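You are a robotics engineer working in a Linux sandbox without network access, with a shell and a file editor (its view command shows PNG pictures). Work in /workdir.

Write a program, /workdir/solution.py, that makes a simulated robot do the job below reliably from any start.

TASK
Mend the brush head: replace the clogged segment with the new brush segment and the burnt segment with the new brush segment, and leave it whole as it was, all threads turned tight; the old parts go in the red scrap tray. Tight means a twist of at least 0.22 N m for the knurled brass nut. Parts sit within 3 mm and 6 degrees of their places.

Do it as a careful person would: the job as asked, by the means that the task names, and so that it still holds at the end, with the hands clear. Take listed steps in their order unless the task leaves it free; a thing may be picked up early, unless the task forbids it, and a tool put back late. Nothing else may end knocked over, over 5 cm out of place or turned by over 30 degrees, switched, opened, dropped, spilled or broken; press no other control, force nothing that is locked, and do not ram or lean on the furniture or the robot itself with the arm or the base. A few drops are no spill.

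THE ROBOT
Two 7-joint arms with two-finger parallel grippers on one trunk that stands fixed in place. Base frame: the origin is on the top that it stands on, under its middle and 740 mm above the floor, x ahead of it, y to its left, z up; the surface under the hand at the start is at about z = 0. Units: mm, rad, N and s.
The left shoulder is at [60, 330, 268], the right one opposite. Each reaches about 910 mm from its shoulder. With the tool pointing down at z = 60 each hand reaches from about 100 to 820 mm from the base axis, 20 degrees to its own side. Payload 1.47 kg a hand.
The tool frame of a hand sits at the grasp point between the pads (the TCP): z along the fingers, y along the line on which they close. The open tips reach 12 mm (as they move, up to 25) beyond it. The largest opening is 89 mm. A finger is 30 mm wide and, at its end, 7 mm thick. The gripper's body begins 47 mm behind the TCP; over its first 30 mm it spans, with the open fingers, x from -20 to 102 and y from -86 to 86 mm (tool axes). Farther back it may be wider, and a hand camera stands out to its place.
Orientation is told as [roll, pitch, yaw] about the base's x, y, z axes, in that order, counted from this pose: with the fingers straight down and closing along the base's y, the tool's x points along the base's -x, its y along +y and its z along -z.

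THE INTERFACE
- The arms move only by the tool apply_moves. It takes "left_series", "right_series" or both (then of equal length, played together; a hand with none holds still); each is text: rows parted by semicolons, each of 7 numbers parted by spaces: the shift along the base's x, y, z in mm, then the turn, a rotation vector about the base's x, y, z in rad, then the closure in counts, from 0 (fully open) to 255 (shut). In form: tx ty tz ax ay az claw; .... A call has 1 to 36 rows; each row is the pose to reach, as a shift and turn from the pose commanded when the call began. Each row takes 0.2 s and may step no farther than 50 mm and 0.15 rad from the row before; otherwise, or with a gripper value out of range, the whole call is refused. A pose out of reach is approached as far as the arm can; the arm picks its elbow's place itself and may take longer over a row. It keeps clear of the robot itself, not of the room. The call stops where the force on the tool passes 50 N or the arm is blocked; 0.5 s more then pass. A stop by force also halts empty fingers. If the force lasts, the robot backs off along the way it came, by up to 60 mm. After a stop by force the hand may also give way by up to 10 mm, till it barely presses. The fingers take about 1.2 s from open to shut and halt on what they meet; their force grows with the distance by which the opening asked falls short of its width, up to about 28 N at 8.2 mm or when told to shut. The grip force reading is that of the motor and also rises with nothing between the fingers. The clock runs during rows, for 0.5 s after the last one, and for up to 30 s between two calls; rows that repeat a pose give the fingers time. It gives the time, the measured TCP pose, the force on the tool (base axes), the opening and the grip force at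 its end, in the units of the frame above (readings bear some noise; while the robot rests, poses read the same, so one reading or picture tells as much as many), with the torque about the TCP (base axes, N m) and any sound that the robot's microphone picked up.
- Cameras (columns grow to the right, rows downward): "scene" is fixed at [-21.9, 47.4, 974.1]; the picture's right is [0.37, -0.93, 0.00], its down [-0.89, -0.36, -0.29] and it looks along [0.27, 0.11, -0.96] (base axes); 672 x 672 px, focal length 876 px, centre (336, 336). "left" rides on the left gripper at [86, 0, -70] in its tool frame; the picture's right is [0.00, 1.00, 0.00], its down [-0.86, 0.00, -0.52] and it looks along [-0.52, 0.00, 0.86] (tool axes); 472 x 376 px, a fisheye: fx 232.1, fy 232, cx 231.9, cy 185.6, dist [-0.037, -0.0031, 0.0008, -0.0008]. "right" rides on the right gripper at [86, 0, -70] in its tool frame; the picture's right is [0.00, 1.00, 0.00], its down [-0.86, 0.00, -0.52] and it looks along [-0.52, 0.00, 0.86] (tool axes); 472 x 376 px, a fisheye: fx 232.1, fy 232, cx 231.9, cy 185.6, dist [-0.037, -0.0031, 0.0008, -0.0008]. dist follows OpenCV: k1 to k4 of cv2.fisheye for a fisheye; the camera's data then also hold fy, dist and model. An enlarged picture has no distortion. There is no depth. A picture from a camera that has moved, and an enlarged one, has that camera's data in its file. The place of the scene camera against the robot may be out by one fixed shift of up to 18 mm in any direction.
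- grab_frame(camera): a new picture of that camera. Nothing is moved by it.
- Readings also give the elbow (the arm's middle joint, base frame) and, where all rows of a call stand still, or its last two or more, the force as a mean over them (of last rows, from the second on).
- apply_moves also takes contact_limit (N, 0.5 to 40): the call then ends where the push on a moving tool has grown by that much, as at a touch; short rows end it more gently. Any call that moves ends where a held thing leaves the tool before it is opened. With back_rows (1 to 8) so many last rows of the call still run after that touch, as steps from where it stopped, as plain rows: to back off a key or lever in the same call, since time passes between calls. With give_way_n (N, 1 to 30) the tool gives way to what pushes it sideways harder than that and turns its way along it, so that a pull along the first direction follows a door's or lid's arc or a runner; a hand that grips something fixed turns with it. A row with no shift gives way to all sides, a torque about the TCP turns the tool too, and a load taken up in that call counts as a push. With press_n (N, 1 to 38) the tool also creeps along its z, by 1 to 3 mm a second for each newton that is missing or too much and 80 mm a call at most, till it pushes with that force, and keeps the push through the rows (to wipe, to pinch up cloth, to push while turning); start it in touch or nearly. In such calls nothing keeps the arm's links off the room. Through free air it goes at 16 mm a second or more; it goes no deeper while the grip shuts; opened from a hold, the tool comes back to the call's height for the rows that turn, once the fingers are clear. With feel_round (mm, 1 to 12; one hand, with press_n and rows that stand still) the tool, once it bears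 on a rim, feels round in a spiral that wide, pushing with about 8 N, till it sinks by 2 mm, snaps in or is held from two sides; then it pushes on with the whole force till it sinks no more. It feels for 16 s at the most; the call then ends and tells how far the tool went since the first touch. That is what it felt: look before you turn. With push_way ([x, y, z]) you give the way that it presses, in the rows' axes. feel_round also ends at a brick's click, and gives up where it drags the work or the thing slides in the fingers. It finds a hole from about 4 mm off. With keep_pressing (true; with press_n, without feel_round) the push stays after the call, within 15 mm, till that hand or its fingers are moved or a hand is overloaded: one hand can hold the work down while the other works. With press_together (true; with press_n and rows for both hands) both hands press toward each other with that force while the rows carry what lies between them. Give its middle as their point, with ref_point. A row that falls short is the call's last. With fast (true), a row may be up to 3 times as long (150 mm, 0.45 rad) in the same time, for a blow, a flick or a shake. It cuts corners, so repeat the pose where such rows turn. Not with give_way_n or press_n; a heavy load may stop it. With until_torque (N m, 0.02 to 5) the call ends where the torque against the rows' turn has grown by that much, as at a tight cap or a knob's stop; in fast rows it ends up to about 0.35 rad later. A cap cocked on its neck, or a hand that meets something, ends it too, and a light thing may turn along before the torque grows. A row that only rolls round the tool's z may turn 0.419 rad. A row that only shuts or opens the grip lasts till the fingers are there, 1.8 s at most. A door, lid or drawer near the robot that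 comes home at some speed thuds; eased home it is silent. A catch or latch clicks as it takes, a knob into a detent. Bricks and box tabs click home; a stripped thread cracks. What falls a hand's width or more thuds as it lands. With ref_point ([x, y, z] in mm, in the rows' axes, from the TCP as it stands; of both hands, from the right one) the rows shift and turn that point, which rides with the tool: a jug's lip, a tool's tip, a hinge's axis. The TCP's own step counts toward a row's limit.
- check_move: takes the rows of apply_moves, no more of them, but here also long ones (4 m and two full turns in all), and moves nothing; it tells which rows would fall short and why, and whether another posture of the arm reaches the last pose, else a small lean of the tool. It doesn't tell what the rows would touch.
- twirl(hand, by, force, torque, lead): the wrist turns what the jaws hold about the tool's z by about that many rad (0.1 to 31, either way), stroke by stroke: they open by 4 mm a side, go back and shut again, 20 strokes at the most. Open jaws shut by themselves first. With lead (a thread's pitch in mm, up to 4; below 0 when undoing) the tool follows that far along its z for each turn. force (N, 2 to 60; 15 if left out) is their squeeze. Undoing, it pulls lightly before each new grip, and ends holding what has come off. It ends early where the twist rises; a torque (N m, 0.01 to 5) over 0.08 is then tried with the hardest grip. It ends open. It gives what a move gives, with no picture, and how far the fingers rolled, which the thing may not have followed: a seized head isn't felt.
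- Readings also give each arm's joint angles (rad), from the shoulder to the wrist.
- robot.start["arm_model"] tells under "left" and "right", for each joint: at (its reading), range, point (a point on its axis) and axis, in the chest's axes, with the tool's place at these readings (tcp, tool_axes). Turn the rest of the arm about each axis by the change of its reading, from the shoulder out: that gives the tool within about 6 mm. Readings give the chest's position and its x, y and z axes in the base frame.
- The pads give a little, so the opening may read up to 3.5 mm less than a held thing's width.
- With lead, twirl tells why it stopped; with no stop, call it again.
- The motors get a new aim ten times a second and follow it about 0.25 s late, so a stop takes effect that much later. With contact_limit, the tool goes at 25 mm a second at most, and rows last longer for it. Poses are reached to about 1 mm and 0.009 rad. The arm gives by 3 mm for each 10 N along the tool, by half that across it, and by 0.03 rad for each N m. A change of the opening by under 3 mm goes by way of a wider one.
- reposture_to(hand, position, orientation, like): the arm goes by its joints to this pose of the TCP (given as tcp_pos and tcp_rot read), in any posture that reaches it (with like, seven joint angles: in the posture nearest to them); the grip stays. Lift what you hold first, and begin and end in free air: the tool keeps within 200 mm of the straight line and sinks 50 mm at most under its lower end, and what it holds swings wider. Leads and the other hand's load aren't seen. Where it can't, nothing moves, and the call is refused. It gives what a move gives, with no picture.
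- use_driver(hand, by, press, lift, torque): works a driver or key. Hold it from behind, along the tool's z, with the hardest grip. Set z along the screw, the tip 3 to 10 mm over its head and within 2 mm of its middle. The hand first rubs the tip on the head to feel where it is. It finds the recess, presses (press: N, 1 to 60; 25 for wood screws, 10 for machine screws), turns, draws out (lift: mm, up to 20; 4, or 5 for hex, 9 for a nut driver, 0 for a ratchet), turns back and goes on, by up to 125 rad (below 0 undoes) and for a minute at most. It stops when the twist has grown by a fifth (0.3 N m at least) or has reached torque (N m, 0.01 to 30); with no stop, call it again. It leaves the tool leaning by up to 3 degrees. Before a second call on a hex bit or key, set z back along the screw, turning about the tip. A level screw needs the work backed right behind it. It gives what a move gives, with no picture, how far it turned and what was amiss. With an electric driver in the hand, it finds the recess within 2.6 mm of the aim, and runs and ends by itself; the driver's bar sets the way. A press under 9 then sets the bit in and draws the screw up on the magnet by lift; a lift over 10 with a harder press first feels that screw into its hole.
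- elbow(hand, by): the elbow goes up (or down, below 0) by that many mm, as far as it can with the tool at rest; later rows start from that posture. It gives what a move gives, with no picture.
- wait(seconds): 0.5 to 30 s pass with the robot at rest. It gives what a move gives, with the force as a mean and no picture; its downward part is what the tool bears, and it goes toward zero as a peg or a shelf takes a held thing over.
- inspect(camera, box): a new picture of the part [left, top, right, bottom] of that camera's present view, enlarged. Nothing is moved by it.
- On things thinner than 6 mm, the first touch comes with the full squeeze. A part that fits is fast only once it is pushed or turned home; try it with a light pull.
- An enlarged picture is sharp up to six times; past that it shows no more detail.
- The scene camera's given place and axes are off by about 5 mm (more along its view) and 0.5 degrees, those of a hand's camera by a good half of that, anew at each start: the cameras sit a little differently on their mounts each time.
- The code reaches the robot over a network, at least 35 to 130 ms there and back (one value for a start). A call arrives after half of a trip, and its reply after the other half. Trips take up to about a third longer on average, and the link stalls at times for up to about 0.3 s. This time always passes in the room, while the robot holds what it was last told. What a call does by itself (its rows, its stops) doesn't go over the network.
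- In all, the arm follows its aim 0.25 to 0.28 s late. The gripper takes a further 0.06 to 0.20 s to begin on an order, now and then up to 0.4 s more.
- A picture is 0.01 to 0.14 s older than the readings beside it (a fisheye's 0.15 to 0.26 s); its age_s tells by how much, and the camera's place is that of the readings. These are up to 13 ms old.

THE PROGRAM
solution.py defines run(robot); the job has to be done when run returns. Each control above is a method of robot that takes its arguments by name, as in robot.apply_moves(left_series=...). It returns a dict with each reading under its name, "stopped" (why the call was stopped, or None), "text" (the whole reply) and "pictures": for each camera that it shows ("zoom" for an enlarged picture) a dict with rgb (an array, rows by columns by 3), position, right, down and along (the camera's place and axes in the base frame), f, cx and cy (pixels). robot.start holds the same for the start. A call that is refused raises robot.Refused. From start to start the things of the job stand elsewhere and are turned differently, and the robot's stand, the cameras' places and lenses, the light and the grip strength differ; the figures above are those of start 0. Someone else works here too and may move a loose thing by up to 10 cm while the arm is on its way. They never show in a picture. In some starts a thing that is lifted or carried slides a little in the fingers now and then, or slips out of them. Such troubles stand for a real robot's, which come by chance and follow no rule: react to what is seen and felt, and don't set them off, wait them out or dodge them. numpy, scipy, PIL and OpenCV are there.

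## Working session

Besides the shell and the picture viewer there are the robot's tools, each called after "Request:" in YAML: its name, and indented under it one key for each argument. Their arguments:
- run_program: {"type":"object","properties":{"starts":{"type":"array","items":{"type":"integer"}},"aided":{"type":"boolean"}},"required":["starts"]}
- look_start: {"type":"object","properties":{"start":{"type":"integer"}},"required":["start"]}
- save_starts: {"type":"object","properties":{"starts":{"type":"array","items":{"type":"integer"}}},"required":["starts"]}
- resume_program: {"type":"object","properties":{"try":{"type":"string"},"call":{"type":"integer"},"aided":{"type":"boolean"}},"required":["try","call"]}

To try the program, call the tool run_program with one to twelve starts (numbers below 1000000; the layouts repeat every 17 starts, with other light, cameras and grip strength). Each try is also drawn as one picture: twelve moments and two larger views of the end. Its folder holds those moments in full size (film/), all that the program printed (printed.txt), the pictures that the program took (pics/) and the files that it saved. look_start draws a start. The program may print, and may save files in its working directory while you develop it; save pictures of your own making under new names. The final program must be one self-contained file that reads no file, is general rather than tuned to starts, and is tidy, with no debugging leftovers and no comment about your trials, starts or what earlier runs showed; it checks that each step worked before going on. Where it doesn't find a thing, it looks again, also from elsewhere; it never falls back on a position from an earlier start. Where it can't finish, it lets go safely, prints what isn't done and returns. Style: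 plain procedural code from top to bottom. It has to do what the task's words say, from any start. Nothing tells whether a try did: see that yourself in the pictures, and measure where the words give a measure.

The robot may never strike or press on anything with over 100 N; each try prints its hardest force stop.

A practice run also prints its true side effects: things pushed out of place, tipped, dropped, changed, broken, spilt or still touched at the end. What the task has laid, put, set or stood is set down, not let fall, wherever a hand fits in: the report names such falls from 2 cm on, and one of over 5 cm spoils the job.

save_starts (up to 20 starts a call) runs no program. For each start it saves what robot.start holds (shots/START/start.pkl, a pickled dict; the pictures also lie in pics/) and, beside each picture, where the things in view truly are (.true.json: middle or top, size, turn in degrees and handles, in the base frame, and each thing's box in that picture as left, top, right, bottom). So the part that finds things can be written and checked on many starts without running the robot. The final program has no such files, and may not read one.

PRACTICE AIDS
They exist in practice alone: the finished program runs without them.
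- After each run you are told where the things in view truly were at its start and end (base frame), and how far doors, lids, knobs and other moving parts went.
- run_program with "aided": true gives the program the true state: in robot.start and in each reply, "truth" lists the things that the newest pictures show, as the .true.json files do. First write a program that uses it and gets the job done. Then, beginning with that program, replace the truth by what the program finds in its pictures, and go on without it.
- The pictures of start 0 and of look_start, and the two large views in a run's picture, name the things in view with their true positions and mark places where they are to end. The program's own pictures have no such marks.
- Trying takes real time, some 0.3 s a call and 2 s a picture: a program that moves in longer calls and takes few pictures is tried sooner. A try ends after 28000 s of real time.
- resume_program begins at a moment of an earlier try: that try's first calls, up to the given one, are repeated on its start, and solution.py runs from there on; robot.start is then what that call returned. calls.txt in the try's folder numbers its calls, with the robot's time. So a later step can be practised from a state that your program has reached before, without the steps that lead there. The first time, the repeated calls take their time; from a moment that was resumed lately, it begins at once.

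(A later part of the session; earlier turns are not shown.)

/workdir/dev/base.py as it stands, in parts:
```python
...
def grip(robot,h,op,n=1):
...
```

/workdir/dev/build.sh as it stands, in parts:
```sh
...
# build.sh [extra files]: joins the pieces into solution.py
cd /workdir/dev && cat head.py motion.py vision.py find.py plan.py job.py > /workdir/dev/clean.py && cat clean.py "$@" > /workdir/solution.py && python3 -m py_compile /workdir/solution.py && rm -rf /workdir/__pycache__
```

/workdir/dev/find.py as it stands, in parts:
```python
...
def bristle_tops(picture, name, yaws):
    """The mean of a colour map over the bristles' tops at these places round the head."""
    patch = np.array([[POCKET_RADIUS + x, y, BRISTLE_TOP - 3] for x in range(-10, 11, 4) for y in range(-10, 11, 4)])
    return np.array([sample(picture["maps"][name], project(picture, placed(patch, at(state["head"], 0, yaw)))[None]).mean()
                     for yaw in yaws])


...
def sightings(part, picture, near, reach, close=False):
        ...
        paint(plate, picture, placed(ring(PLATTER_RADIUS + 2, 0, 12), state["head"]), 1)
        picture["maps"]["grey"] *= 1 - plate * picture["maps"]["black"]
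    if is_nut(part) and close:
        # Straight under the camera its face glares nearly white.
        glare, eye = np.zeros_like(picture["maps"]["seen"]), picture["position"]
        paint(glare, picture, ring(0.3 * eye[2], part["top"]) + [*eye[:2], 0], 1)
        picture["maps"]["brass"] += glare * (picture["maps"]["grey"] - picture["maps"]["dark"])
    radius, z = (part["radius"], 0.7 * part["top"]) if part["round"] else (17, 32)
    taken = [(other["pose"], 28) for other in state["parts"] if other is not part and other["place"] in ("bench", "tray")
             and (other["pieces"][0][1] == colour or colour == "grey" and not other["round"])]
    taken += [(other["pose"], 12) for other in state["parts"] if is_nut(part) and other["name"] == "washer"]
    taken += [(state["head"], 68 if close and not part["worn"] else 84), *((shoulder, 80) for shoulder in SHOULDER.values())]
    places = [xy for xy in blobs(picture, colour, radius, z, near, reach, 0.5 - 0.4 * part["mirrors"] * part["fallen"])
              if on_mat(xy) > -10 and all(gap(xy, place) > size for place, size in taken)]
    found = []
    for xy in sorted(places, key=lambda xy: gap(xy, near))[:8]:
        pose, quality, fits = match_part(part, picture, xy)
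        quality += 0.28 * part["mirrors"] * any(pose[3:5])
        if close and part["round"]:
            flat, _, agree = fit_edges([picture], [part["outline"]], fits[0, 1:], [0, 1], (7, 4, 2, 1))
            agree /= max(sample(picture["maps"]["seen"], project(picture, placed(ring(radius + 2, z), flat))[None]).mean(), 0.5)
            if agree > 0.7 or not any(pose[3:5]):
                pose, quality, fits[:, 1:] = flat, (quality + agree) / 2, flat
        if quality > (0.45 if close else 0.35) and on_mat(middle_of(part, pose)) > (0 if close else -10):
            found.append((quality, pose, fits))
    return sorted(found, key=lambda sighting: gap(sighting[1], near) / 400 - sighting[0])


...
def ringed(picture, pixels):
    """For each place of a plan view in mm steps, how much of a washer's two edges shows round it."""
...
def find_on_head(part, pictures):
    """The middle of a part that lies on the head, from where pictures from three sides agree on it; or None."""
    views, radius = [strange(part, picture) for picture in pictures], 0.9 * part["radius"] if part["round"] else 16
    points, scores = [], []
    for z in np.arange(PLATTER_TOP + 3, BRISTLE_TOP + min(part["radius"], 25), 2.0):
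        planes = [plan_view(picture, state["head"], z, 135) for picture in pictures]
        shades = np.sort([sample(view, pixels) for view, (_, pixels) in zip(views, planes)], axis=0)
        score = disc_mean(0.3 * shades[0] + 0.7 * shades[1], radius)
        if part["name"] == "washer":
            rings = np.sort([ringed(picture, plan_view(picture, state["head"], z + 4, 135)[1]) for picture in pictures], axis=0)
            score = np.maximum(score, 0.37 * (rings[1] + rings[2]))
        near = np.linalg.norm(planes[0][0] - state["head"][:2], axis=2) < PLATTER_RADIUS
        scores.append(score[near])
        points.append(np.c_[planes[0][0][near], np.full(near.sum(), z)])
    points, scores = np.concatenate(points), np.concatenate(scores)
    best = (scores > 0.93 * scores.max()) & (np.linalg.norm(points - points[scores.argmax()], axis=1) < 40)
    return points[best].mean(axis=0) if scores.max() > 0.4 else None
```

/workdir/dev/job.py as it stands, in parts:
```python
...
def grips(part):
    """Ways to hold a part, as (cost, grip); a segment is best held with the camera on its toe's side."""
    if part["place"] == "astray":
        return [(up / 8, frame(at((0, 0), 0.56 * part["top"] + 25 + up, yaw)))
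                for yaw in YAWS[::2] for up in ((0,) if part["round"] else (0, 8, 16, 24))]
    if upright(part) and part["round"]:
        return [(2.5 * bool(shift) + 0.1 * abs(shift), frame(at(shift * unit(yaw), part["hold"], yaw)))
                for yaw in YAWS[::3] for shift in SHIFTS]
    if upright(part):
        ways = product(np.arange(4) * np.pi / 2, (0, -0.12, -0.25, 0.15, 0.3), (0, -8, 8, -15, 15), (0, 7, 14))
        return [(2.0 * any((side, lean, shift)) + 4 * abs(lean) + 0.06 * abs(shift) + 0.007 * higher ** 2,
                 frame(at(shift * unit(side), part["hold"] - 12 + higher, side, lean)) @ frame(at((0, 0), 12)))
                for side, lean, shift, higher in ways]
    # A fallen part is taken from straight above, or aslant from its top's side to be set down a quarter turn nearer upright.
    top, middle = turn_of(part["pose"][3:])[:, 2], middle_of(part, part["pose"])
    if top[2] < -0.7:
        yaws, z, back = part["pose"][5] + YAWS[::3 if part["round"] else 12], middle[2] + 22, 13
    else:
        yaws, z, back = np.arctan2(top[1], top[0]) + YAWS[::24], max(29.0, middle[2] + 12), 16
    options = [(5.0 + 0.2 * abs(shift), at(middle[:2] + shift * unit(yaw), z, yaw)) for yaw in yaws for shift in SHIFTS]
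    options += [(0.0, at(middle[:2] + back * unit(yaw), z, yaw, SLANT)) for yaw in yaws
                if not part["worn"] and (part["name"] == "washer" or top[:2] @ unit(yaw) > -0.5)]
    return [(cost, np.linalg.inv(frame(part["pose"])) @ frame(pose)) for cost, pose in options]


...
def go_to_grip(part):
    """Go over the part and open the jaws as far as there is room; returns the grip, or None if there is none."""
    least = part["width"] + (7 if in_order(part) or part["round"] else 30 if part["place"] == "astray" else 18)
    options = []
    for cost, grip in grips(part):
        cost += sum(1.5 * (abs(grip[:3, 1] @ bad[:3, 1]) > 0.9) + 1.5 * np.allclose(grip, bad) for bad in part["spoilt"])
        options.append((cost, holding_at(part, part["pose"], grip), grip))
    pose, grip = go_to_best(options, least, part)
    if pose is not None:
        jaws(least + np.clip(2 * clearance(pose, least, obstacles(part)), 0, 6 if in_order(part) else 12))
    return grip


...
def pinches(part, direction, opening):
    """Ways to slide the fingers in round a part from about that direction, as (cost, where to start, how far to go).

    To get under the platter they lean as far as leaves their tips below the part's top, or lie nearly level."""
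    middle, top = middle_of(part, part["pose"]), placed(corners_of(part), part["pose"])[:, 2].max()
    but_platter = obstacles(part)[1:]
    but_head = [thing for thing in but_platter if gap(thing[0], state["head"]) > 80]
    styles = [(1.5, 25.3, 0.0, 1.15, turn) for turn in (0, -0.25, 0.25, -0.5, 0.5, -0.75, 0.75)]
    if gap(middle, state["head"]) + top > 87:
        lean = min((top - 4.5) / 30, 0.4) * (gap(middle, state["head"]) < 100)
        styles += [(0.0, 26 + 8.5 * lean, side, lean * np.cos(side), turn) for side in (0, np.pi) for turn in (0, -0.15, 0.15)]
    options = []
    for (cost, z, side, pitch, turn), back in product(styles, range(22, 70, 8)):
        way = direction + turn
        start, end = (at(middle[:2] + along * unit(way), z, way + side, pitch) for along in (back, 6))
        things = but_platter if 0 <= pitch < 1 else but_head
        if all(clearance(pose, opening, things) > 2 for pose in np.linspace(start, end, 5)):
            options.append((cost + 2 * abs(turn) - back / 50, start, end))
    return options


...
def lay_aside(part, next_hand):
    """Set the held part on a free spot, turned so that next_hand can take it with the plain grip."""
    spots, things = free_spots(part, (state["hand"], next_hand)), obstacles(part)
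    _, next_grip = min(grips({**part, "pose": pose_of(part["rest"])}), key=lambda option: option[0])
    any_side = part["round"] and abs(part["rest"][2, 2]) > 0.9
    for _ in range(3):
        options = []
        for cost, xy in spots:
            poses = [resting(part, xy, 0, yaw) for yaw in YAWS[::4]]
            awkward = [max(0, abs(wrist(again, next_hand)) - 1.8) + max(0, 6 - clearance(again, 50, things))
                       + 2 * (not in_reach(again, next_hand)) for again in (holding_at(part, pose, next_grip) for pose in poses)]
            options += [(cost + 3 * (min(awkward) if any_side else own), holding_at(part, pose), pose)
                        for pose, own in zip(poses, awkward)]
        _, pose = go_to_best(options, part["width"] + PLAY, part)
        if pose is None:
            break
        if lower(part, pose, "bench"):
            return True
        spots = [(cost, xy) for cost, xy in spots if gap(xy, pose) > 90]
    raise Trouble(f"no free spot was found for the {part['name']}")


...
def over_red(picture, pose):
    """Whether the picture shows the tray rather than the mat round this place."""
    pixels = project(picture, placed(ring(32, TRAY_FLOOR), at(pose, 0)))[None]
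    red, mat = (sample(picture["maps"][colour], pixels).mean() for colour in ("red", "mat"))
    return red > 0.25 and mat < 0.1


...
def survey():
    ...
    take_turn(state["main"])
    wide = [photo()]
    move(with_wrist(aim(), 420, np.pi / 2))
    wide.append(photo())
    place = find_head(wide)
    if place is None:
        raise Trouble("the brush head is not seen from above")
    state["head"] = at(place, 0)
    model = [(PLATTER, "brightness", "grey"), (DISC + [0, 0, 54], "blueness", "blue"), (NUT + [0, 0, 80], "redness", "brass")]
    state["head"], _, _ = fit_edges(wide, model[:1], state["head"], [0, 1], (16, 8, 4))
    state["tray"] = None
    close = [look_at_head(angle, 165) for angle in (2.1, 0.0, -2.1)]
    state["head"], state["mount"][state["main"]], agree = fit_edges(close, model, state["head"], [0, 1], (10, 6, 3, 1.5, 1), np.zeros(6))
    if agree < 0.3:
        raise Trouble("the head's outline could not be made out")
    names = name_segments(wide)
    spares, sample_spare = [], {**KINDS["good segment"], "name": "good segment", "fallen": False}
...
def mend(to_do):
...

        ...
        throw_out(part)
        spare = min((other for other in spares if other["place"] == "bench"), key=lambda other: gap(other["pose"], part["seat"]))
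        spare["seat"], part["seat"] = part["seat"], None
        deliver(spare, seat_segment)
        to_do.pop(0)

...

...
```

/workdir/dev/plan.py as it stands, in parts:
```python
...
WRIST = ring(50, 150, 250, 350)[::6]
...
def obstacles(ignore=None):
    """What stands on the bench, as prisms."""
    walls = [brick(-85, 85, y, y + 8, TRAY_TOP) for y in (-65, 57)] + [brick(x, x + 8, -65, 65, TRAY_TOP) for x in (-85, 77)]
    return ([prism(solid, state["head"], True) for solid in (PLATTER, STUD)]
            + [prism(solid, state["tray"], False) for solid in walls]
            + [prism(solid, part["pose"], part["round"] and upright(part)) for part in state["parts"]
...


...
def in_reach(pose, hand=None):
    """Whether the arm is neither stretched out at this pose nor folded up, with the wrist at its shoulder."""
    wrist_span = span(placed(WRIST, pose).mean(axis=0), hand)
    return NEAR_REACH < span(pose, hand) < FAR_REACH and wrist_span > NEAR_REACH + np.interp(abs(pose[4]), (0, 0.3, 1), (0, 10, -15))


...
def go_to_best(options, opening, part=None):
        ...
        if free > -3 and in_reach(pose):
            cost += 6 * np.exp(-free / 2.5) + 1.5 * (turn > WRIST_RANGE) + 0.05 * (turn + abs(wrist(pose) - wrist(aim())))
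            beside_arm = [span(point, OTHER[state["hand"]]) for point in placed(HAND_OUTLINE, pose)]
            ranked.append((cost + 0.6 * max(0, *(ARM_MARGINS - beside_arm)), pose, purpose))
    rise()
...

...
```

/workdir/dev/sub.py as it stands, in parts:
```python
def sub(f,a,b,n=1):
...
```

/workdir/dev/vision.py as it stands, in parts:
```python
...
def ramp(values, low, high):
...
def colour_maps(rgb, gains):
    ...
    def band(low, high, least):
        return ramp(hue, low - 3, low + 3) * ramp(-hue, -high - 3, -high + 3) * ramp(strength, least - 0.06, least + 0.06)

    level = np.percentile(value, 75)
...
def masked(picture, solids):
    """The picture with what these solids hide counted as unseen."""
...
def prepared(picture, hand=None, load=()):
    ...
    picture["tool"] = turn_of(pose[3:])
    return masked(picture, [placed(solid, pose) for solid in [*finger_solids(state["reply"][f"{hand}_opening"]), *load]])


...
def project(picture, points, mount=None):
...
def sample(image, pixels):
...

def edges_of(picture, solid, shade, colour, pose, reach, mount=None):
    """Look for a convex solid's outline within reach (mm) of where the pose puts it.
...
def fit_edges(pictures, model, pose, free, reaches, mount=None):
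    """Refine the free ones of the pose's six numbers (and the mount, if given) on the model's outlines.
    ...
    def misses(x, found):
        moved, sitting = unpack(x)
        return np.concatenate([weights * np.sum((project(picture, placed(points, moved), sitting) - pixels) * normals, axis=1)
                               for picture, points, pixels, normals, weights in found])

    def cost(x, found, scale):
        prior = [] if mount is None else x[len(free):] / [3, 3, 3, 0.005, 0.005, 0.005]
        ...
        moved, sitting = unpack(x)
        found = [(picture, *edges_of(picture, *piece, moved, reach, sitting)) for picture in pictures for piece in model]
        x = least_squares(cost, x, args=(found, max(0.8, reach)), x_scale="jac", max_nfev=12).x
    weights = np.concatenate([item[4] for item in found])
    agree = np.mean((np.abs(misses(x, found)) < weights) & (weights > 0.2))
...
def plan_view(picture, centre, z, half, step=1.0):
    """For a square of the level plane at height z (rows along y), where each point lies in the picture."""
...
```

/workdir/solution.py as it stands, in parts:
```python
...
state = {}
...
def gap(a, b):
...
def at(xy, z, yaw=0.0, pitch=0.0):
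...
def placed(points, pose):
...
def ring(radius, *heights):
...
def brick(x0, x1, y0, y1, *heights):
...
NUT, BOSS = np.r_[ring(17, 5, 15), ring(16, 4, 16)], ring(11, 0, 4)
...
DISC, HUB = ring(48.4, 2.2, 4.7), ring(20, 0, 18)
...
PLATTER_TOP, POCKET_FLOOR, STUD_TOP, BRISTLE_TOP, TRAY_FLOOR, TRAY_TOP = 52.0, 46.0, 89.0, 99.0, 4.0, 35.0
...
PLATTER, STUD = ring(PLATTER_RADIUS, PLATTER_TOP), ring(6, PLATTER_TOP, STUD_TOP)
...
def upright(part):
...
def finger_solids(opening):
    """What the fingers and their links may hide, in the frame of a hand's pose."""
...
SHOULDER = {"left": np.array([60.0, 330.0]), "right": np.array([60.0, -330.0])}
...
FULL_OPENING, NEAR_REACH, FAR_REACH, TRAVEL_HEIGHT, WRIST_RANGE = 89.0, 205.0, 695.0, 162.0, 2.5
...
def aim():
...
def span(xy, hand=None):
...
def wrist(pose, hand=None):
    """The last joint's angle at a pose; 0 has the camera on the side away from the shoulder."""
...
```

```bash
cd /workdir/dev && cat debug.py drops.py sub.py sum.sh; cat t15.py | head -50
```

```text
# ================================================================ DEBUG (development only)
import pickle, traceback, time as _time
_log = open('log.txt', 'w'); _D = {'depth': 0, 'n': 0, 'truth': None}
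def R1(x, n=1): return np.round(np.array(x, float), n).tolist()
def fmt(v):
    if isinstance(v, dict): return v.get('name') or ('pic' if 'rgb' in v else 'dict')
    if isinstance(v, np.ndarray) and v.size == 6: return '[%.1f %.1f %.1f | %.2f %.2f %.2f]' % tuple(v)
    if isinstance(v, np.ndarray) and v.size < 6: return str(R1(v))
    if isinstance(v, np.ndarray): return 'arr'
    if isinstance(v, (float, np.floating)): return '%.2f' % v
    if isinstance(v, (list, tuple)): return '(' + ', '.join(fmt(x) for x in v) + ')' if len(v) < 7 else 'list%d' % len(v)
    if callable(v): return getattr(v, '__name__', 'fn')
    return str(v)
def log(*a):
    _log.write('%5.0f %s%s\n' % (state['reply']['time'], ' ' * _D['depth'], ' '.join(fmt(x) for x in a))); _log.flush()
def _wrap(name, enter=True, extra=None):
    f = globals()[name]
    def g(*a, **k):
        if enter: log('>', name, *a); _D['depth'] += 1
        try: r = f(*a, **k)
        except Exception as e:
            if enter: _D['depth'] -= 1
            log('!', name, type(e).__name__, str(e)[:200]); raise
        if enter: _D['depth'] -= 1
        if not enter: log(name, *(extra(a, r) if extra else [*a, '->', r]))
        elif r is not None or extra: log('<', name, r, *(extra(a, r) if extra else []))
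        return r
    g.__name__ = name; globals()[name] = g
def _truth(name, near):
    key = {'brass nut': 'nut', 'washer': 'washer', 'clamp disc': 'disc', 'tray': 'tray'}.get(name, 'segment')
    T = [t for t in (_D['truth'] or []) if key in t['name'] and 'centre' in t]
    if not T: return ''
    t = min(T, key=lambda t: gap(t['centre'], near)); c = np.array(t['centre'][:2]); yaw = np.radians(t.get('yaw', 0))
    if key == 'segment': c = c + 6 * unit(yaw)
    return 'TRUE-err %s z%.1f dyaw %.1f' % (R1(near[:2] - c), t['centre'][2], np.degrees(wrap(near[5] - yaw)))
for _n in ('take_turn', 'survey', 'search', 'pick_from_bench', 'pick_from_head', 'lay_aside', 'scrap', 'seat_segment', 'put_on_stud', 'undo_nut',
           'start_nut', 'tighten_nut', 'lower', 'measure_pockets', 'check_segments', 'sits', 'look_on_head', 'clear_way', 'follow_tray', 'stand_back', 'centre_over_stud', 'go_after', 'pick_astray'): _wrap(_n)
_wrap('feel', False, lambda a, r: [*a, '->', r, 'z', measured()[2], 'F', reading('ft_force'), 'op', float(reading('opening'))])
_wrap('feel_round', False, lambda a, r: [measured()])
_wrap('close_on', False, lambda a, r: [a[0], r, 'op', float(reading('opening')), measured(), 'wrist', wrist(measured())])
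_wrap('let_go', False, lambda a, r: [*a])
_wrap('locate', False, lambda a, r: [a[0], r, a[0]['pose'], _truth(a[0]['name'], a[0]['pose'])])
_wrap('sightings', False, lambda a, r: ['match', [(s[0], s[1]) for s in r]])
_wrap('find_tray', False, lambda a, r: [r, _truth('tray', r) if r is not None else ''])
_wrap('fit_edges', False, lambda a, r: [a[1][0][1], a[2], '->', r[0], 'agree', r[2], '' if r[1] is None else R1(r[1], 3)])
_wrap('go_to_best', False, lambda a, r: [len(a[0]), '->', r[0], '' if r[0] is None else 'wrist %.1f span %.0f' % (wrist(r[0]), span(r[0]))])
_wrap('turn_nut', False, lambda a, r: [a[1], '->', str(r)[:80], 'z', a[0]['pose'][2], 'tq', float(reading('wrist_torque')[2]), 'F', reading('ft_force'), 'wrist', wrist(aim())])
_wrap('twist', False, lambda a, r: [r, 'wrist', wrist(aim()), _nut_yaw()])
def _nut_yaw():
    if 'truth' not in state['robot'].start: return ''
    r = state['robot'].r.inspect(camera=state['hand'], box=[212, 210, 252, 250])
    return [t['yaw'] for t in r['truth'] if 'nut' in t['name']]
_wrap('name_segments', False, lambda a, r: [r, state['head']])
_wrap('find_on_head', False, lambda a, r: [a[0], r, _truth(a[0]['name'], np.r_[r, 0, 0, 0]) if r is not None else [(t['name'], t['centre']) for t in _D['truth'] or [] if a[0]['name'].split()[-1] in t['name']]])
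_wrap('find_head', False, lambda a, r: [r])
class _Proxy:
    def __init__(s, r): s.r = r; s.start = r.start; s.Refused = r.Refused
    def __getattr__(s, name):
        def call(**k):
            try: r = getattr(s.r, name)(**k)
            except s.r.Refused as e:
                log('REFUSED', name, str(e)[:300]); raise
            if name in ('grab_frame', 'inspect'):
                _D['n'] += 1; _D['truth'] = r.get('truth'); h = k['camera'] if k['camera'] != 'scene' else state['hand']
                tag = next((f.name for f in traceback.extract_stack()[::-1] if f.name not in ('call', 'photo', 'close_up', 'g', '<listcomp>', 'look_at_head')), '')
                log('pic', _D['n'], tag); q = state['reply']
                pickle.dump(dict(pic=list(r['pictures'].values())[0], hand=h, pose=np.r_[q[h + '_tcp_pos'], q[h + '_tcp_rot']], op=q[h + '_opening'], truth=r.get('truth'),
                                 mount=state['mount'], head=state.get('head'), tray=state.get('tray'), parts=state['parts'], state={k: v for k, v in state.items() if k not in ('robot', 'reply')}), open('s%03d_%s.pkl' % (_D['n'], tag), 'wb'))
            elif name == 'check_move':
                if 'fall short' in r['text']: log('check_move:', __import__('re').sub(r'(, \d+)+(, \d+)', r'..\2', r['text'])[:130].replace('\n', '|'))
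            else:
                t = r['text']; head = t[:t.find('time:')] if 'time:' in t else t[:200]
                if r['stopped'] and not ('changed by as much' in r['stopped'] or 'torque grew' in r['stopped']) or 'feel_round' in k or 'sound' in t.lower() or 'out of reach' in t or 'heard' in t:
                    log('REPLY', name, {a: b for a, b in k.items() if 'series' not in a}.__repr__(), 'stopped=', r['stopped'], '|', ' / '.join(l for l in t.split('\n') if not l.startswith(('left', 'right', 'chest', 'time', 'stopped in')))[:420])
            return r
        return call
def restore(path, **more):
    import glob
    d = pickle.load(open(glob.glob('/workdir/runs/' + path + '*')[0], 'rb')); aims = state['aim']
    if 'state' in d: state.update(d['state'])
    else: state.update(head=d['head'], tray=d['tray'], mount=d['mount'], parts=d['parts'], hand=d['hand'], main=d['hand'], map_centre=d['head'][:2], margin=np.full((281, 281), 200.0))
    state['aim'] = aims; state.update(more)
    rb = state['robot']; rb.start = {**rb.start, 'pictures': {h: rb.r.grab_frame(camera=h)['pictures'][h] for h in SHOULDER}}
    state['gains'] = {'scene': np.ones(3), **{h: white_balance(p['rgb']) for h, p in rb.start['pictures'].items()}}
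    for q in state['parts']: q.update(KINDS[q['name']]); q['scores'] = 0.0
    state['claw'] = {h: int(round(255 * (1 - state['reply'][h + '_opening'] / 89))) for h in SHOULDER}
    if state['held']: state['claw'][state['hand']] = 255
    return {p['name'] + str(sum(q['name'] == p['name'] for q in state['parts'][:i]) or ''): p for i, p in enumerate(state['parts'])}
_run = run
def run(robot):
    try: _run(_Proxy(robot))
    except Exception:
        _log.write(traceback.format_exc()); _log.flush(); raise
    print('sim time %.0f' % state['reply']['time'])
_wrap('pull_clear')
_wrap('slide', False, lambda a, r: [*a, '->', measured(), 'r', gap(measured(), state['head']), 'F', reading('ft_force'), 'op', float(reading('opening'))])

_eo = elbow_out
def elbow_out():
    v = _eo()
    if v > 50: log('ELBOW', float(v), aim(), R1(state['reply'][state['hand'] + '_elbow'], 0))
    return v
# ---- dev only: lets go of parts at random moments of their way, to exercise the recovery
import os, re
_m = re.search(r'start(\d+)', os.getcwd()); _S = int(_m[1]) if _m else 0
_rng = np.random.default_rng(_S); _C = {'at': None, 'n': {}}
_ODDS = {} if _S < 5000 else {'washer': (1, 0.5, 1, 0.5)} if _S < 6000 else {'brass nut': (0.6, 1.0)} if 7000 <= _S < 8000 else {'washer': (0,), 'brass nut': (0.35, 0.35), 'clamp disc': (0.25, 0.25), 'good segment': (0.25, 0.25), 'clogged segment': (0.25,), 'burnt segment': (0.25,)}
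_close_on, _play = close_on, play
def close_on(part, grip):
    r = _close_on(part, grip); _C['at'] = None; _C['fresh'] = r
    return r
def play(poses, **options):
    part = state['held']
    if part and part['place'] == 'hand' and 'press_n' not in options and 'until_torque' not in options:
        if _C.get('fresh'):
            _C['fresh'] = False; k = _C['n'][part['name']] = _C['n'].get(part['name'], -1) + 1; odds = _ODDS.get(part['name'], ())
            if k < len(odds) and _rng.random() < odds[k]: _C['at'] = int(_rng.uniform(4, 16) if _rng.random() < 0.4 else _rng.uniform(14, 48))
        if _C['at'] is not None:
            if _C['at'] >= len(poses): _C['at'] -= len(poses)
            else:
                k, _C['at'] = _C['at'], None
                if _play(poses[:k + 1], **options): return 'stopped'
                log('FORCED DROP', part, aim(), 'r', gap(aim(), state['head'])); state['held'] = None; jaws(part['pinch'] + 5)
                raise Dropped('dev drop')
    return _play(poses, **options)
def sub(f,a,b,n=1):
    s=open('/workdir/dev/'+f).read(); assert s.count(a)==n,(f,a,s.count(a))
    open('/workdir/dev/'+f,'w').write(s.replace(a,b))
def between(f,a,b,new):
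    s=open('/workdir/dev/'+f).read(); i=s.index(a); j=s.index(b,i+1) if b else len(s)
    open('/workdir/dev/'+f,'w').write(s[:i]+new+s[j:])
#!/bin/sh
# sum.sh batch: the unusual lines of each run's log
for r in /workdir/runs/$1_start*; do echo "== $(basename $r)"; grep -E "FORCED|^ *[0-9]+ ! |find_on_head|close_on.*False|locate.*False|> pick_astray|feel .* 5.00 8 -> True|feel_round \[|go_to_best.*None|Error|< (seat_segment|put_on_stud|start_nut) False|1.57 0.00.*TRUE|force on the tool passed|> pull_clear|leant|blocked" $r/log.txt | sed 's/| -\?0.00 -\?0.00/|/g' | cut -c1-${W:-130} | head -${N:-14}; done
import glob,re,numpy as np
num=r'(-?[\d.]+)'
for f in sorted(glob.glob('runs/*/log.txt')):
    L=open(f).read().split('\n')
    for i,l in enumerate(L):
        if '> go_after' in l:
            name=l.split('go_after ')[1].strip()
            prev=[x for x in L[max(0,i-8):i] if 'FORCED' in x]
            if prev: m=re.search(r'\['+num+' '+num+' '+num,prev[-1]); kind='staged'
            else:
                prev=[x for x in L[:i] if 'close_on' in x]
                if not prev: continue
                m=re.search(r'\['+num+' '+num+' '+num,prev[-1]); kind='natural'
            p=np.array([float(v) for v in m.groups()])
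            nxt=next((x for x in L[i:] if re.search('locate %s True|find_on_head %s \['%(name,name),x)),'')
            m=re.search(r'\['+num+',? '+num+',? '+num+r'(.*)',nxt)
            if not m: print(name,kind,f.split('/')[1],p,'not found'); continue
            q=np.array([float(v) for v in m.groups()[:3]])
            print(name,kind,f.split('/')[1],p.round(),'->',q.round(),'d %.0f'%np.linalg.norm((q-p)[:2]),'HEAD' if 'on_head' in nxt else '', 'edge' if '1.57' in m[4] else 'flip' if '3.14 0' in m[4] else '')
```

```bash
cd /workdir/dev && python3 - <<'E'
from sub import *
sub('vision.py','''        return ramp(hue, low - 3, low + 3) * ramp(-hue, -high - 3, -high + 3) * ramp(strength, least - 0.06, least + 0.06)
''','''        between = ramp(hue, low - 3, low + 3) * ramp(-hue, -high - 3, -high + 3)
        return between * ramp(strength, least - 0.06, least + 0.06)
''')
sub('vision.py','''    return masked(picture, [placed(solid, pose) for solid in [*finger_solids(state["reply"][f"{hand}_opening"]), *load]])
''','''    fingers = finger_solids(state["reply"][f"{hand}_opening"])
    return masked(picture, [placed(solid, pose) for solid in [*fingers, *load]])
''')
sub('vision.py','''        return np.concatenate([weights * np.sum((project(picture, placed(points, moved), sitting) - pixels) * normals, axis=1)
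                               for picture, points, pixels, normals, weights in found])
''','''        return np.concatenate([
            weights * np.sum((project(picture, placed(points, moved), sitting) - pixels) * normals, axis=1)
            for picture, points, pixels, normals, weights in found])
''')
sub('vision.py','''        found = [(picture, *edges_of(picture, *piece, moved, reach, sitting)) for picture in pictures for piece in model]
''','''        found = [(picture, *edges_of(picture, *piece, moved, reach, sitting))
                 for picture in pictures for piece in model]
''')
sub('find.py','''    return np.array([sample(picture["maps"][name], project(picture, placed(patch, at(state["head"], 0, yaw)))[None]).mean()
                     for yaw in yaws])
''','''    return np.array([mean_at(picture, name, placed(patch, at(state["head"], 0, yaw))) for yaw in yaws])
''')
sub('vision.py','''def edges_of(''','''def mean_at(picture, name, points):
    return sample(picture["maps"][name], project(picture, points)[None]).mean()


def edges_of(''')
sub('find.py','''    taken = [(other["pose"], 28) for other in state["parts"] if other is not part and other["place"] in ("bench", "tray")
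             and''','''    taken = [(other["pose"], 28) for other in state["parts"]
             if other is not part and other["place"] in ("bench", "tray")
             and''')
sub('find.py','''    taken += [(state["head"], 68 if close and not part["worn"] else 84), *((shoulder, 80) for shoulder in SHOULDER.values())]
''','''    taken += [(state["head"], 68 if close and not part["worn"] else 84)]
    taken += [(shoulder, 80) for shoulder in SHOULDER.values()]
''')
sub('find.py','''            agree /= max(sample(picture["maps"]["seen"], project(picture, placed(ring(radius + 2, z), flat))[None]).mean(), 0.5)
''','''            agree /= max(mean_at(picture, "seen", placed(ring(radius + 2, z), flat)), 0.5)
''')
sub('find.py','''            rings = np.sort([ringed(picture, plan_view(picture, state["head"], z + 4, 135)[1]) for picture in pictures], axis=0)
''','''            rings = np.sort([ringed(picture, plan_view(picture, state["head"], z + 4, 135)[1])
                             for picture in pictures], axis=0)
''')
sub('plan.py','''    walls = [brick(-85, 85, y, y + 8, TRAY_TOP) for y in (-65, 57)] + [brick(x, x + 8, -65, 65, TRAY_TOP) for x in (-85, 77)]
''','''    walls = [brick(-85, 85, y, y + 8, TRAY_TOP) for y in (-65, 57)]
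    walls += [brick(x, x + 8, -65, 65, TRAY_TOP) for x in (-85, 77)]
''')
sub('plan.py','''    wrist_span = span(placed(WRIST, pose).mean(axis=0), hand)
    return NEAR_REACH < span(pose, hand) < FAR_REACH and wrist_span > NEAR_REACH + np.interp(abs(pose[4]), (0, 0.3, 1), (0, 10, -15))
''','''    nearest = NEAR_REACH + np.interp(abs(pose[4]), (0, 0.3, 1), (0, 10, -15))
    return NEAR_REACH < span(pose, hand) < FAR_REACH and span(placed(WRIST, pose).mean(axis=0), hand) > nearest
''')
sub('plan.py','''            cost += 6 * np.exp(-free / 2.5) + 1.5 * (turn > WRIST_RANGE) + 0.05 * (turn + abs(wrist(pose) - wrist(aim())))
''','''            cost += 6 * np.exp(-free / 2.5) + 1.5 * (turn > WRIST_RANGE)
            cost += 0.05 * (turn + abs(wrist(pose) - wrist(aim())))
''')
sub('job.py','''    # A fallen part is taken from straight above, or aslant from its top's side to be set down a quarter turn nearer upright.
''','''    # A fallen part is taken from above, or aslant from its top's side to be set down a quarter turn nearer upright.
''')
sub('job.py','''        cost += sum(1.5 * (abs(grip[:3, 1] @ bad[:3, 1]) > 0.9) + 1.5 * np.allclose(grip, bad) for bad in part["spoilt"])
''','''        for bad in part["spoilt"]:
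            cost += 1.5 * (abs(grip[:3, 1] @ bad[:3, 1]) > 0.9) + 1.5 * np.allclose(grip, bad)
''')
sub('job.py','''        styles += [(0.0, 26 + 8.5 * lean, side, lean * np.cos(side), turn) for side in (0, np.pi) for turn in (0, -0.15, 0.15)]
''','''        styles += [(0.0, 26 + 8.5 * lean, side, lean * np.cos(side), turn)
                   for side in (0, np.pi) for turn in (0, -0.15, 0.15)]
''')
sub('job.py','''                       + 2 * (not in_reach(again, next_hand)) for again in (holding_at(part, pose, next_grip) for pose in poses)]
''','''                       + 2 * (not in_reach(again, next_hand))
                       for again in (holding_at(part, pose, next_grip) for pose in poses)]
''')
sub('job.py','''    pixels = project(picture, placed(ring(32, TRAY_FLOOR), at(pose, 0)))[None]
    red, mat = (sample(picture["maps"][colour], pixels).mean() for colour in ("red", "mat"))
    return red > 0.25 and mat < 0.1
''','''    points = placed(ring(32, TRAY_FLOOR), at(pose, 0))
    return mean_at(picture, "red", points) > 0.25 and mean_at(picture, "mat", points) < 0.1
''')
sub('job.py','''    model = [(PLATTER, "brightness", "grey"), (DISC + [0, 0, 54], "blueness", "blue"), (NUT + [0, 0, 80], "redness", "brass")]
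''','''    model = [(PLATTER, "brightness", "grey"), (DISC + [0, 0, 54], "blueness", "blue"),
             (NUT + [0, 0, 80], "redness", "brass")]
''')
sub('job.py','''    state["head"], state["mount"][state["main"]], agree = fit_edges(close, model, state["head"], [0, 1], (10, 6, 3, 1.5, 1), np.zeros(6))
''','''    state["head"], mount, agree = fit_edges(close, model, state["head"], [0, 1], (10, 6, 3, 1.5, 1), np.zeros(6))
    state["mount"][state["main"]] = mount
''')
sub('job.py','''        spare = min((other for other in spares if other["place"] == "bench"), key=lambda other: gap(other["pose"], part["seat"]))
''','''        spare = min((other for other in spares if other["place"] == "bench"),
                    key=lambda other: gap(other["pose"], part["seat"]))
''')
E
./build.sh && awk 'length>120' /workdir/solution.py; cd /workdir; python3 dev/t15.py | grep natural
```

```text
washer natural 024_start25 [132.  20.  26.] -> [370. -44. 120.] d 246 HEAD 
washer natural 024_start25 [369. -44. 133.] -> [370. -44. 120.] d 1 HEAD 
washer natural 024_start25 [369. -44. 133.] -> [370. -45. 120.] d 2 HEAD 
washer natural 024_start25 [370. -45. 133.] -> [370. -44. 120.] d 0 HEAD 
washer natural 024_start25 [370. -45. 133.] -> [370. -45. 120.] d 1 HEAD 
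washer natural 024_start25 [369. -46. 133.] -> [370. -45. 120.] d 1 HEAD 
washer natural 024_start25 [370. -45. 133.] -> [370. -44. 120.] d 1 HEAD 
washer natural 024_start25 [370. -44. 133.] -> [369. -45. 120.] d 1 HEAD 
washer natural 024_start25 [369. -45. 133.] -> [370. -45. 120.] d 0 HEAD 
washer natural 024_start25 [368. -45. 133.] -> [370. -45. 120.] d 1 HEAD 
clamp disc natural 024_start35 [434. 130.  98.] -> [436. 133.  60.] d 3 HEAD 
clamp disc natural 024_start35 [434. 130.  98.] -> [435. 134.  60.] d 3 HEAD 
clamp disc natural 024_start35 [434. 130.  98.] -> [436. 133.  60.] d 3 HEAD 
clamp disc natural 024_start35 [434. 130.  98.] -> [435. 133.  60.] d 3 HEAD 
clamp disc natural 024_start35 [434. 130.  98.] -> [435. 133.  60.] d 3 HEAD 
burnt segment natural 024_start39 [418. 194.  93.] -> [444. 112.  57.] d 86 HEAD 
burnt segment natural 024_start39 [418. 194.  93.] -> [443. 112.  58.] d 86 HEAD 
burnt segment natural 024_start39 [443. 112. 121.] -> [444. 112.  57.] d 0 HEAD 
burnt segment natural 024_start39 [443. 112. 121.] -> [444. 112.  57.] d 1 HEAD 
burnt segment natural 024_start39 [443. 112. 121.] -> [444. 112.  58.] d 0 HEAD 
burnt segment natural 024_start39 [443. 113. 112.] -> [444. 112.  58.] d 1 HEAD 
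burnt segment natural 024_start39 [443. 113. 112.] -> [444. 112.  58.] d 1 HEAD 
burnt segment natural 024_start39 [444. 112. 112.] -> [444. 112.  58.] d 0 HEAD 
burnt segment natural 024_start39 [444. 112. 112.] -> [444. 112.  58.] d 0 HEAD 
clogged segment natural 024_start42 [247. -58.  93.] -> [309. -28.  56.] d 69 HEAD 
clogged segment natural 024_start42 [247. -58.  93.] -> [309. -28.  56.] d 69 HEAD 
clogged segment natural 024_start42 [247. -58.  93.] -> [309. -28.  56.] d 69 HEAD 
clogged segment natural 024_start42 [247. -58.  93.] -> [309. -28.  56.] d 69 HEAD 
clogged segment natural 024_start42 [247. -58.  93.] -> [309. -28.  56.] d 69 HEAD 
clogged segment natural 024_start42 [247. -58.  93.] -> [309. -28.  56.] d 69 HEAD 
clogged segment natural 024_start42 [247. -58.  93.] -> [309. -28.  56.] d 69 HEAD 
clogged segment natural 024_start42 [247. -58.  93.] -> [309. -28.  56.] d 69 HEAD 
clogged segment natural 024_start42 [247. -58.  93.] -> [309. -28.  56.] d 69 HEAD 
good segment natural 024_start44 [194. 132.  48.] -> [442. 159.  80.] d 250 HEAD 
good segment natural 024_start44 [194. 132.  48.] -> [442. 159.  80.] d 250 HEAD 
good segment natural 024_start44 [194. 132.  48.] -> [442. 160.  80.] d 250 HEAD 
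good segment natural 024_start44 [194. 132.  48.] -> [443. 160.  80.] d 250 HEAD 
good segment natural 024_start44 [194. 132.  48.] -> [443. 160.  80.] d 250 HEAD 
good segment natural 024_start44 [194. 132.  48.] -> [443. 160.  80.] d 250 HEAD 
good segment natural 024_start44 [194. 132.  48.] -> [443. 159.  80.] d 250 HEAD 
good segment natural 024_start44 [194. 132.  48.] -> [443. 159.  80.] d 250 HEAD 
good segment natural 024_start44 [194. 132.  48.] -> [443. 160.  80.] d 250 HEAD 
washer natural 024_start47 [400.  96.  98.] -> [380.  68.  63.] d 34 HEAD 
washer natural 024_start47 [359. 296.  31.] -> [354. 292.   5.] d 6  
washer natural 024_start47 [356. 291.  31.] -> [439.  21. 121.] d 283 HEAD 
washer natural 024_start47 [438.  22. 134.] -> [439.  21. 121.] d 1 HEAD 
washer natural 024_start47 [439.  21. 134.] -> [439.  21. 121.] d 0 HEAD 
washer natural 024_start47 [439.  21. 134.] -> [438.  21. 120.] d 1 HEAD 
washer natural 024_start47 [438.  21. 134.] -> [439.  21. 121.] d 1 HEAD 
washer natural 024_start47 [439.  22. 134.] -> [438.  21. 121.] d 1 HEAD 
washer natural 024_start47 [439.  21. 134.] -> [439.  21. 120.] d 1 HEAD 
washer natural 024_start47 [439.  21. 133.] -> [438.  21. 120.] d 1 HEAD 
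washer natural 026_start51 [265. 250.  99.] -> [268. 283.  61.] d 33 HEAD 
clamp disc natural 026_start51 [251. -22.  32.] -> [172. 132.   0.] d 173  
washer natural 026_start54 [169.  27.  26.] -> [172.  22.   0.] d 6  
washer natural 026_start65 [265. 250.  99.] -> [302. 251.  60.] d 37 HEAD 
brass nut natural 028_start5001 [264. 251. 114.] -> [270.  29.   0.] d 223  
brass nut natural 029_start5004 [343. 213.  27.] -> [342. 159.   0.] d 54  
good segment natural 029_start5017 [ 343. -192.   47.] -> [384. -58.   0.] d 140  
washer natural 030_start5001 [233. 175.  84.] -> [233. 175.  56.] d 0 HEAD 
washer natural 030_start5001 [234. 175.  83.] -> [123.  96.   0.] d 136  
washer natural 030_start5017 [435.2 131.1  98.2] not found
washer natural 030_start5019 [397.  97.  98.] -> [393. 107.  90.] d 11 HEAD 
washer natural 030_start5020 [300.  58.  26.] -> [297.  61.   0.] d 4  
good segment natural 030_start5020 [ 236. -142.   47.] -> [302. -26.   0.] d 133  
good segment natural 030_start5021 [267. -40.  61.] -> [267. -38.   0.] d 1  
brass nut natural 030_start5022 [339. 212.  26.] -> [270.  98.   0.] d 134  
brass nut natural 030_start5022 [267. -63.  26.] -> [268. -65.   0.] d 3  
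brass nut natural 030_start5022 [266. -63.  26.] -> [338.  84.  71.] d 163 HEAD 
brass nut natural 030_start5022 [308. 252.  30.] -> [273. 211.   0.] d 54  
washer natural 030_start5022 [283. -68.  26.] -> [280. -66.   0.] d 4  
brass nut natural 034_start5022 [264.  98.  29.] -> [270.  97.  16.] d 6  flip
brass nut natural 034_start5022 [253. -56.  30.] -> [267. -71.  16.] d 21  flip
clamp disc natural 036_start6004 [270. 259.  82.] -> [267. 253.  60.] d 6 HEAD 
washer natural 036_start6012 [354.   1.  26.] -> [331. -27.   0.] d 37  
good segment natural 051_start6014 [358.  38.  79.] -> [356.  37.  65.] d 2 HEAD 
good segment natural 051_start6015 [268. 126.  47.] -> [274.  84.  16.] d 43  
clamp disc natural 051_start6016 [265. 251.  84.] -> [265. 250.  60.] d 1 HEAD 
brass nut natural 051_start6016 [242.  98.  26.] -> [269.  57.  16.] d 49  flip
washer natural 051_start6019 [435. 130.  98.] -> [421. 101.  63.] d 33 HEAD 
brass nut natural 051_start6020 [435. 131. 114.] -> [471. 140.  68.] d 37 HEAD 
washer natural 051_start6022 [319. -33.  26.] -> [314. -32.   0.] d 5  
brass nut natural 059_start120 [363. 266.  26.] -> [365. 180.  17.] d 86  edge
washer natural 063_start127 [292.2 -10.4  97.9] not found
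clamp disc natural 063_start128 [ 485. -321.   30.] -> [ 485. -321.    0.] d 1  
brass nut natural 063_start129 [434. 131. 115.] -> [435. 132. 100.] d 1 HEAD 
washer natural 063_start132 [249.  96.  26.] -> [214. 122.   0.] d 44  
good segment natural 067_start136 [142. 244.  61.] -> [117. 253.   0.] d 26  
brass nut natural 067_start141 [436. 131. 115.] -> [492.  -0.  17.] d 143  edge
brass nut natural 067_start141 [4.773e+02 3.000e-01 2.950e+01] not found/workdir/dev/t15.py:15: SyntaxWarning: invalid escape sequence '\['
  nxt=next((x for x in L[i:] if re.search('locate %s True|find_on_head %s \['%(name,name),x)),'')
```

```bash
cd /workdir/dev && mkdir -p bak7 && cp head.py motion.py vision.py find.py plan.py job.py bak7/ && cmp clean.py ../solution.py && echo clean
```

```text
clean
```

Request:
run_program:
  starts: [146]

```text
start 146: the program ran to its end; ended at 677 s after 353 calls; force stops 0; side effects: none; picture: runs/068_start146/film.png
truly, at the start (base frame, mm): brush segment middle [214.0, -22.0, 26.0], turned -162.0 degrees; brush segment middle [450.0, 73.0, 72.0], turned -75.0 degrees; brush segment middle [493.0, 115.0, 72.0], turned -15.0 degrees; brush segment middle [477.0, 173.0, 72.0], turned 45.0 degrees; brush segment middle [192.0, 138.0, 26.0], turned -60.0 degrees; brush segment middle [377.0, 146.0, 72.0], turned 165.0 degrees; clamp disc middle [435.0, 131.0, 63.0], turned -135.0 degrees; steel washer middle [435.0, 131.0, 76.0], turned -135.0 degrees; knurled brass nut middle [435.0, 131.0, 88.0], turned -135.0 degrees; clogged segment middle [393.0, 88.0, 72.0], turned -135.0 degrees; burnt segment middle [419.0, 189.0, 72.0], turned 105.0 degrees; red scrap tray top [605.0, 272.0, 4.0], turned -135.0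 degrees; leaflet middle [607.0, -24.0, 133.0], turned -141.0 degrees; scrap tray middle [605.0, 272.0, 18.0], turned -135.0 degrees; thread paste tin middle [293.0, -392.0, 35.0], turned -140.0 degrees
truly, at the end (base frame, mm): brush segment middle [419.0, 189.0, 72.0], turned 106.0 degrees; brush segment middle [450.0, 73.0, 72.0], turned -74.0 degrees; brush segment middle [493.0, 116.0, 72.0], turned -15.0 degrees; brush segment middle [477.0, 173.0, 72.0], turned 46.0 degrees; brush segment middle [393.0, 89.0, 72.0], turned -134.0 degrees; brush segment middle [377.0, 146.0, 72.0], turned 165.0 degrees; clamp disc middle [435.0, 131.0, 63.0], turned -65.0 degrees; steel washer middle [435.0, 131.0, 76.0], turned -148.0 degrees; knurled brass nut middle [435.0, 131.0, 88.0], turned -85.0 degrees; clogged segment middle [576.0, 244.0, 30.0], turned -135.0 degrees; burnt segment middle [630.0, 297.0, 30.0], turned -135.0 degrees; red scrap tray top [605.0, 272.0, 4.0], turned -135.0 degrees; leaflet middle [607.0, -24.0, 133.0], turned -141.0 degrees; scrap tray middle [605.0, 272.0, 18.0], turned -135.0 degrees
Looking again, as the clamp disc slipped out of the fingers.
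The nut is tight, with a twist of 0.38 N m.
```

View /workdir/runs/068_start146/film.png

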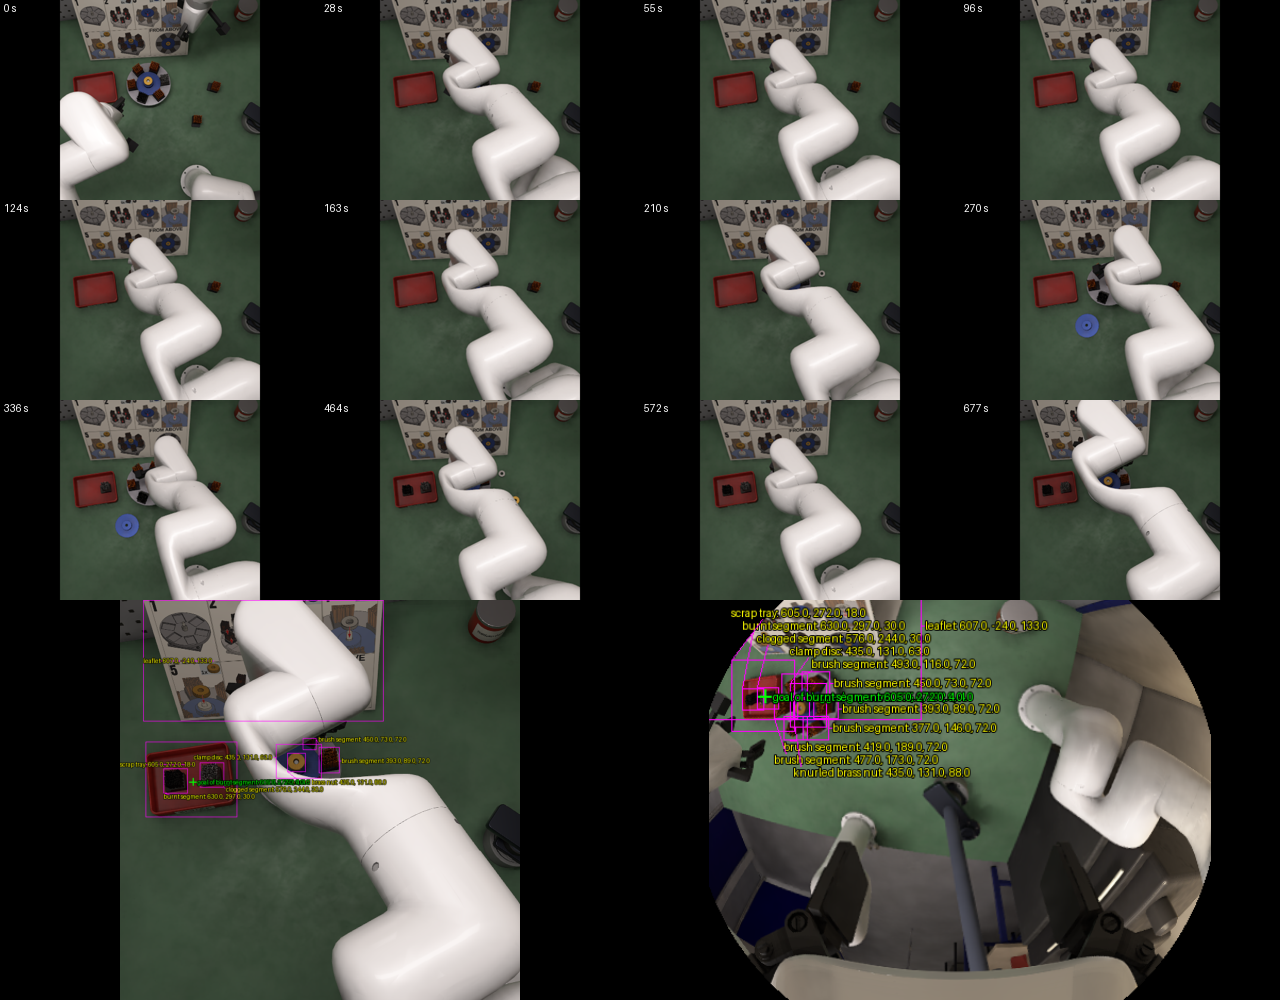

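```bash
cd /workdir; grep -n "left the\|thud" runs/068_start146/calls.txt | head; head -5 runs/068_start146/calls.txt | cut -c1-200
```

```text
1 0.3 s check_move
2 2.7 s apply_moves
3 7.9 s reposture_to
4 9.3 s elbow
5 9.4 s check_move
```

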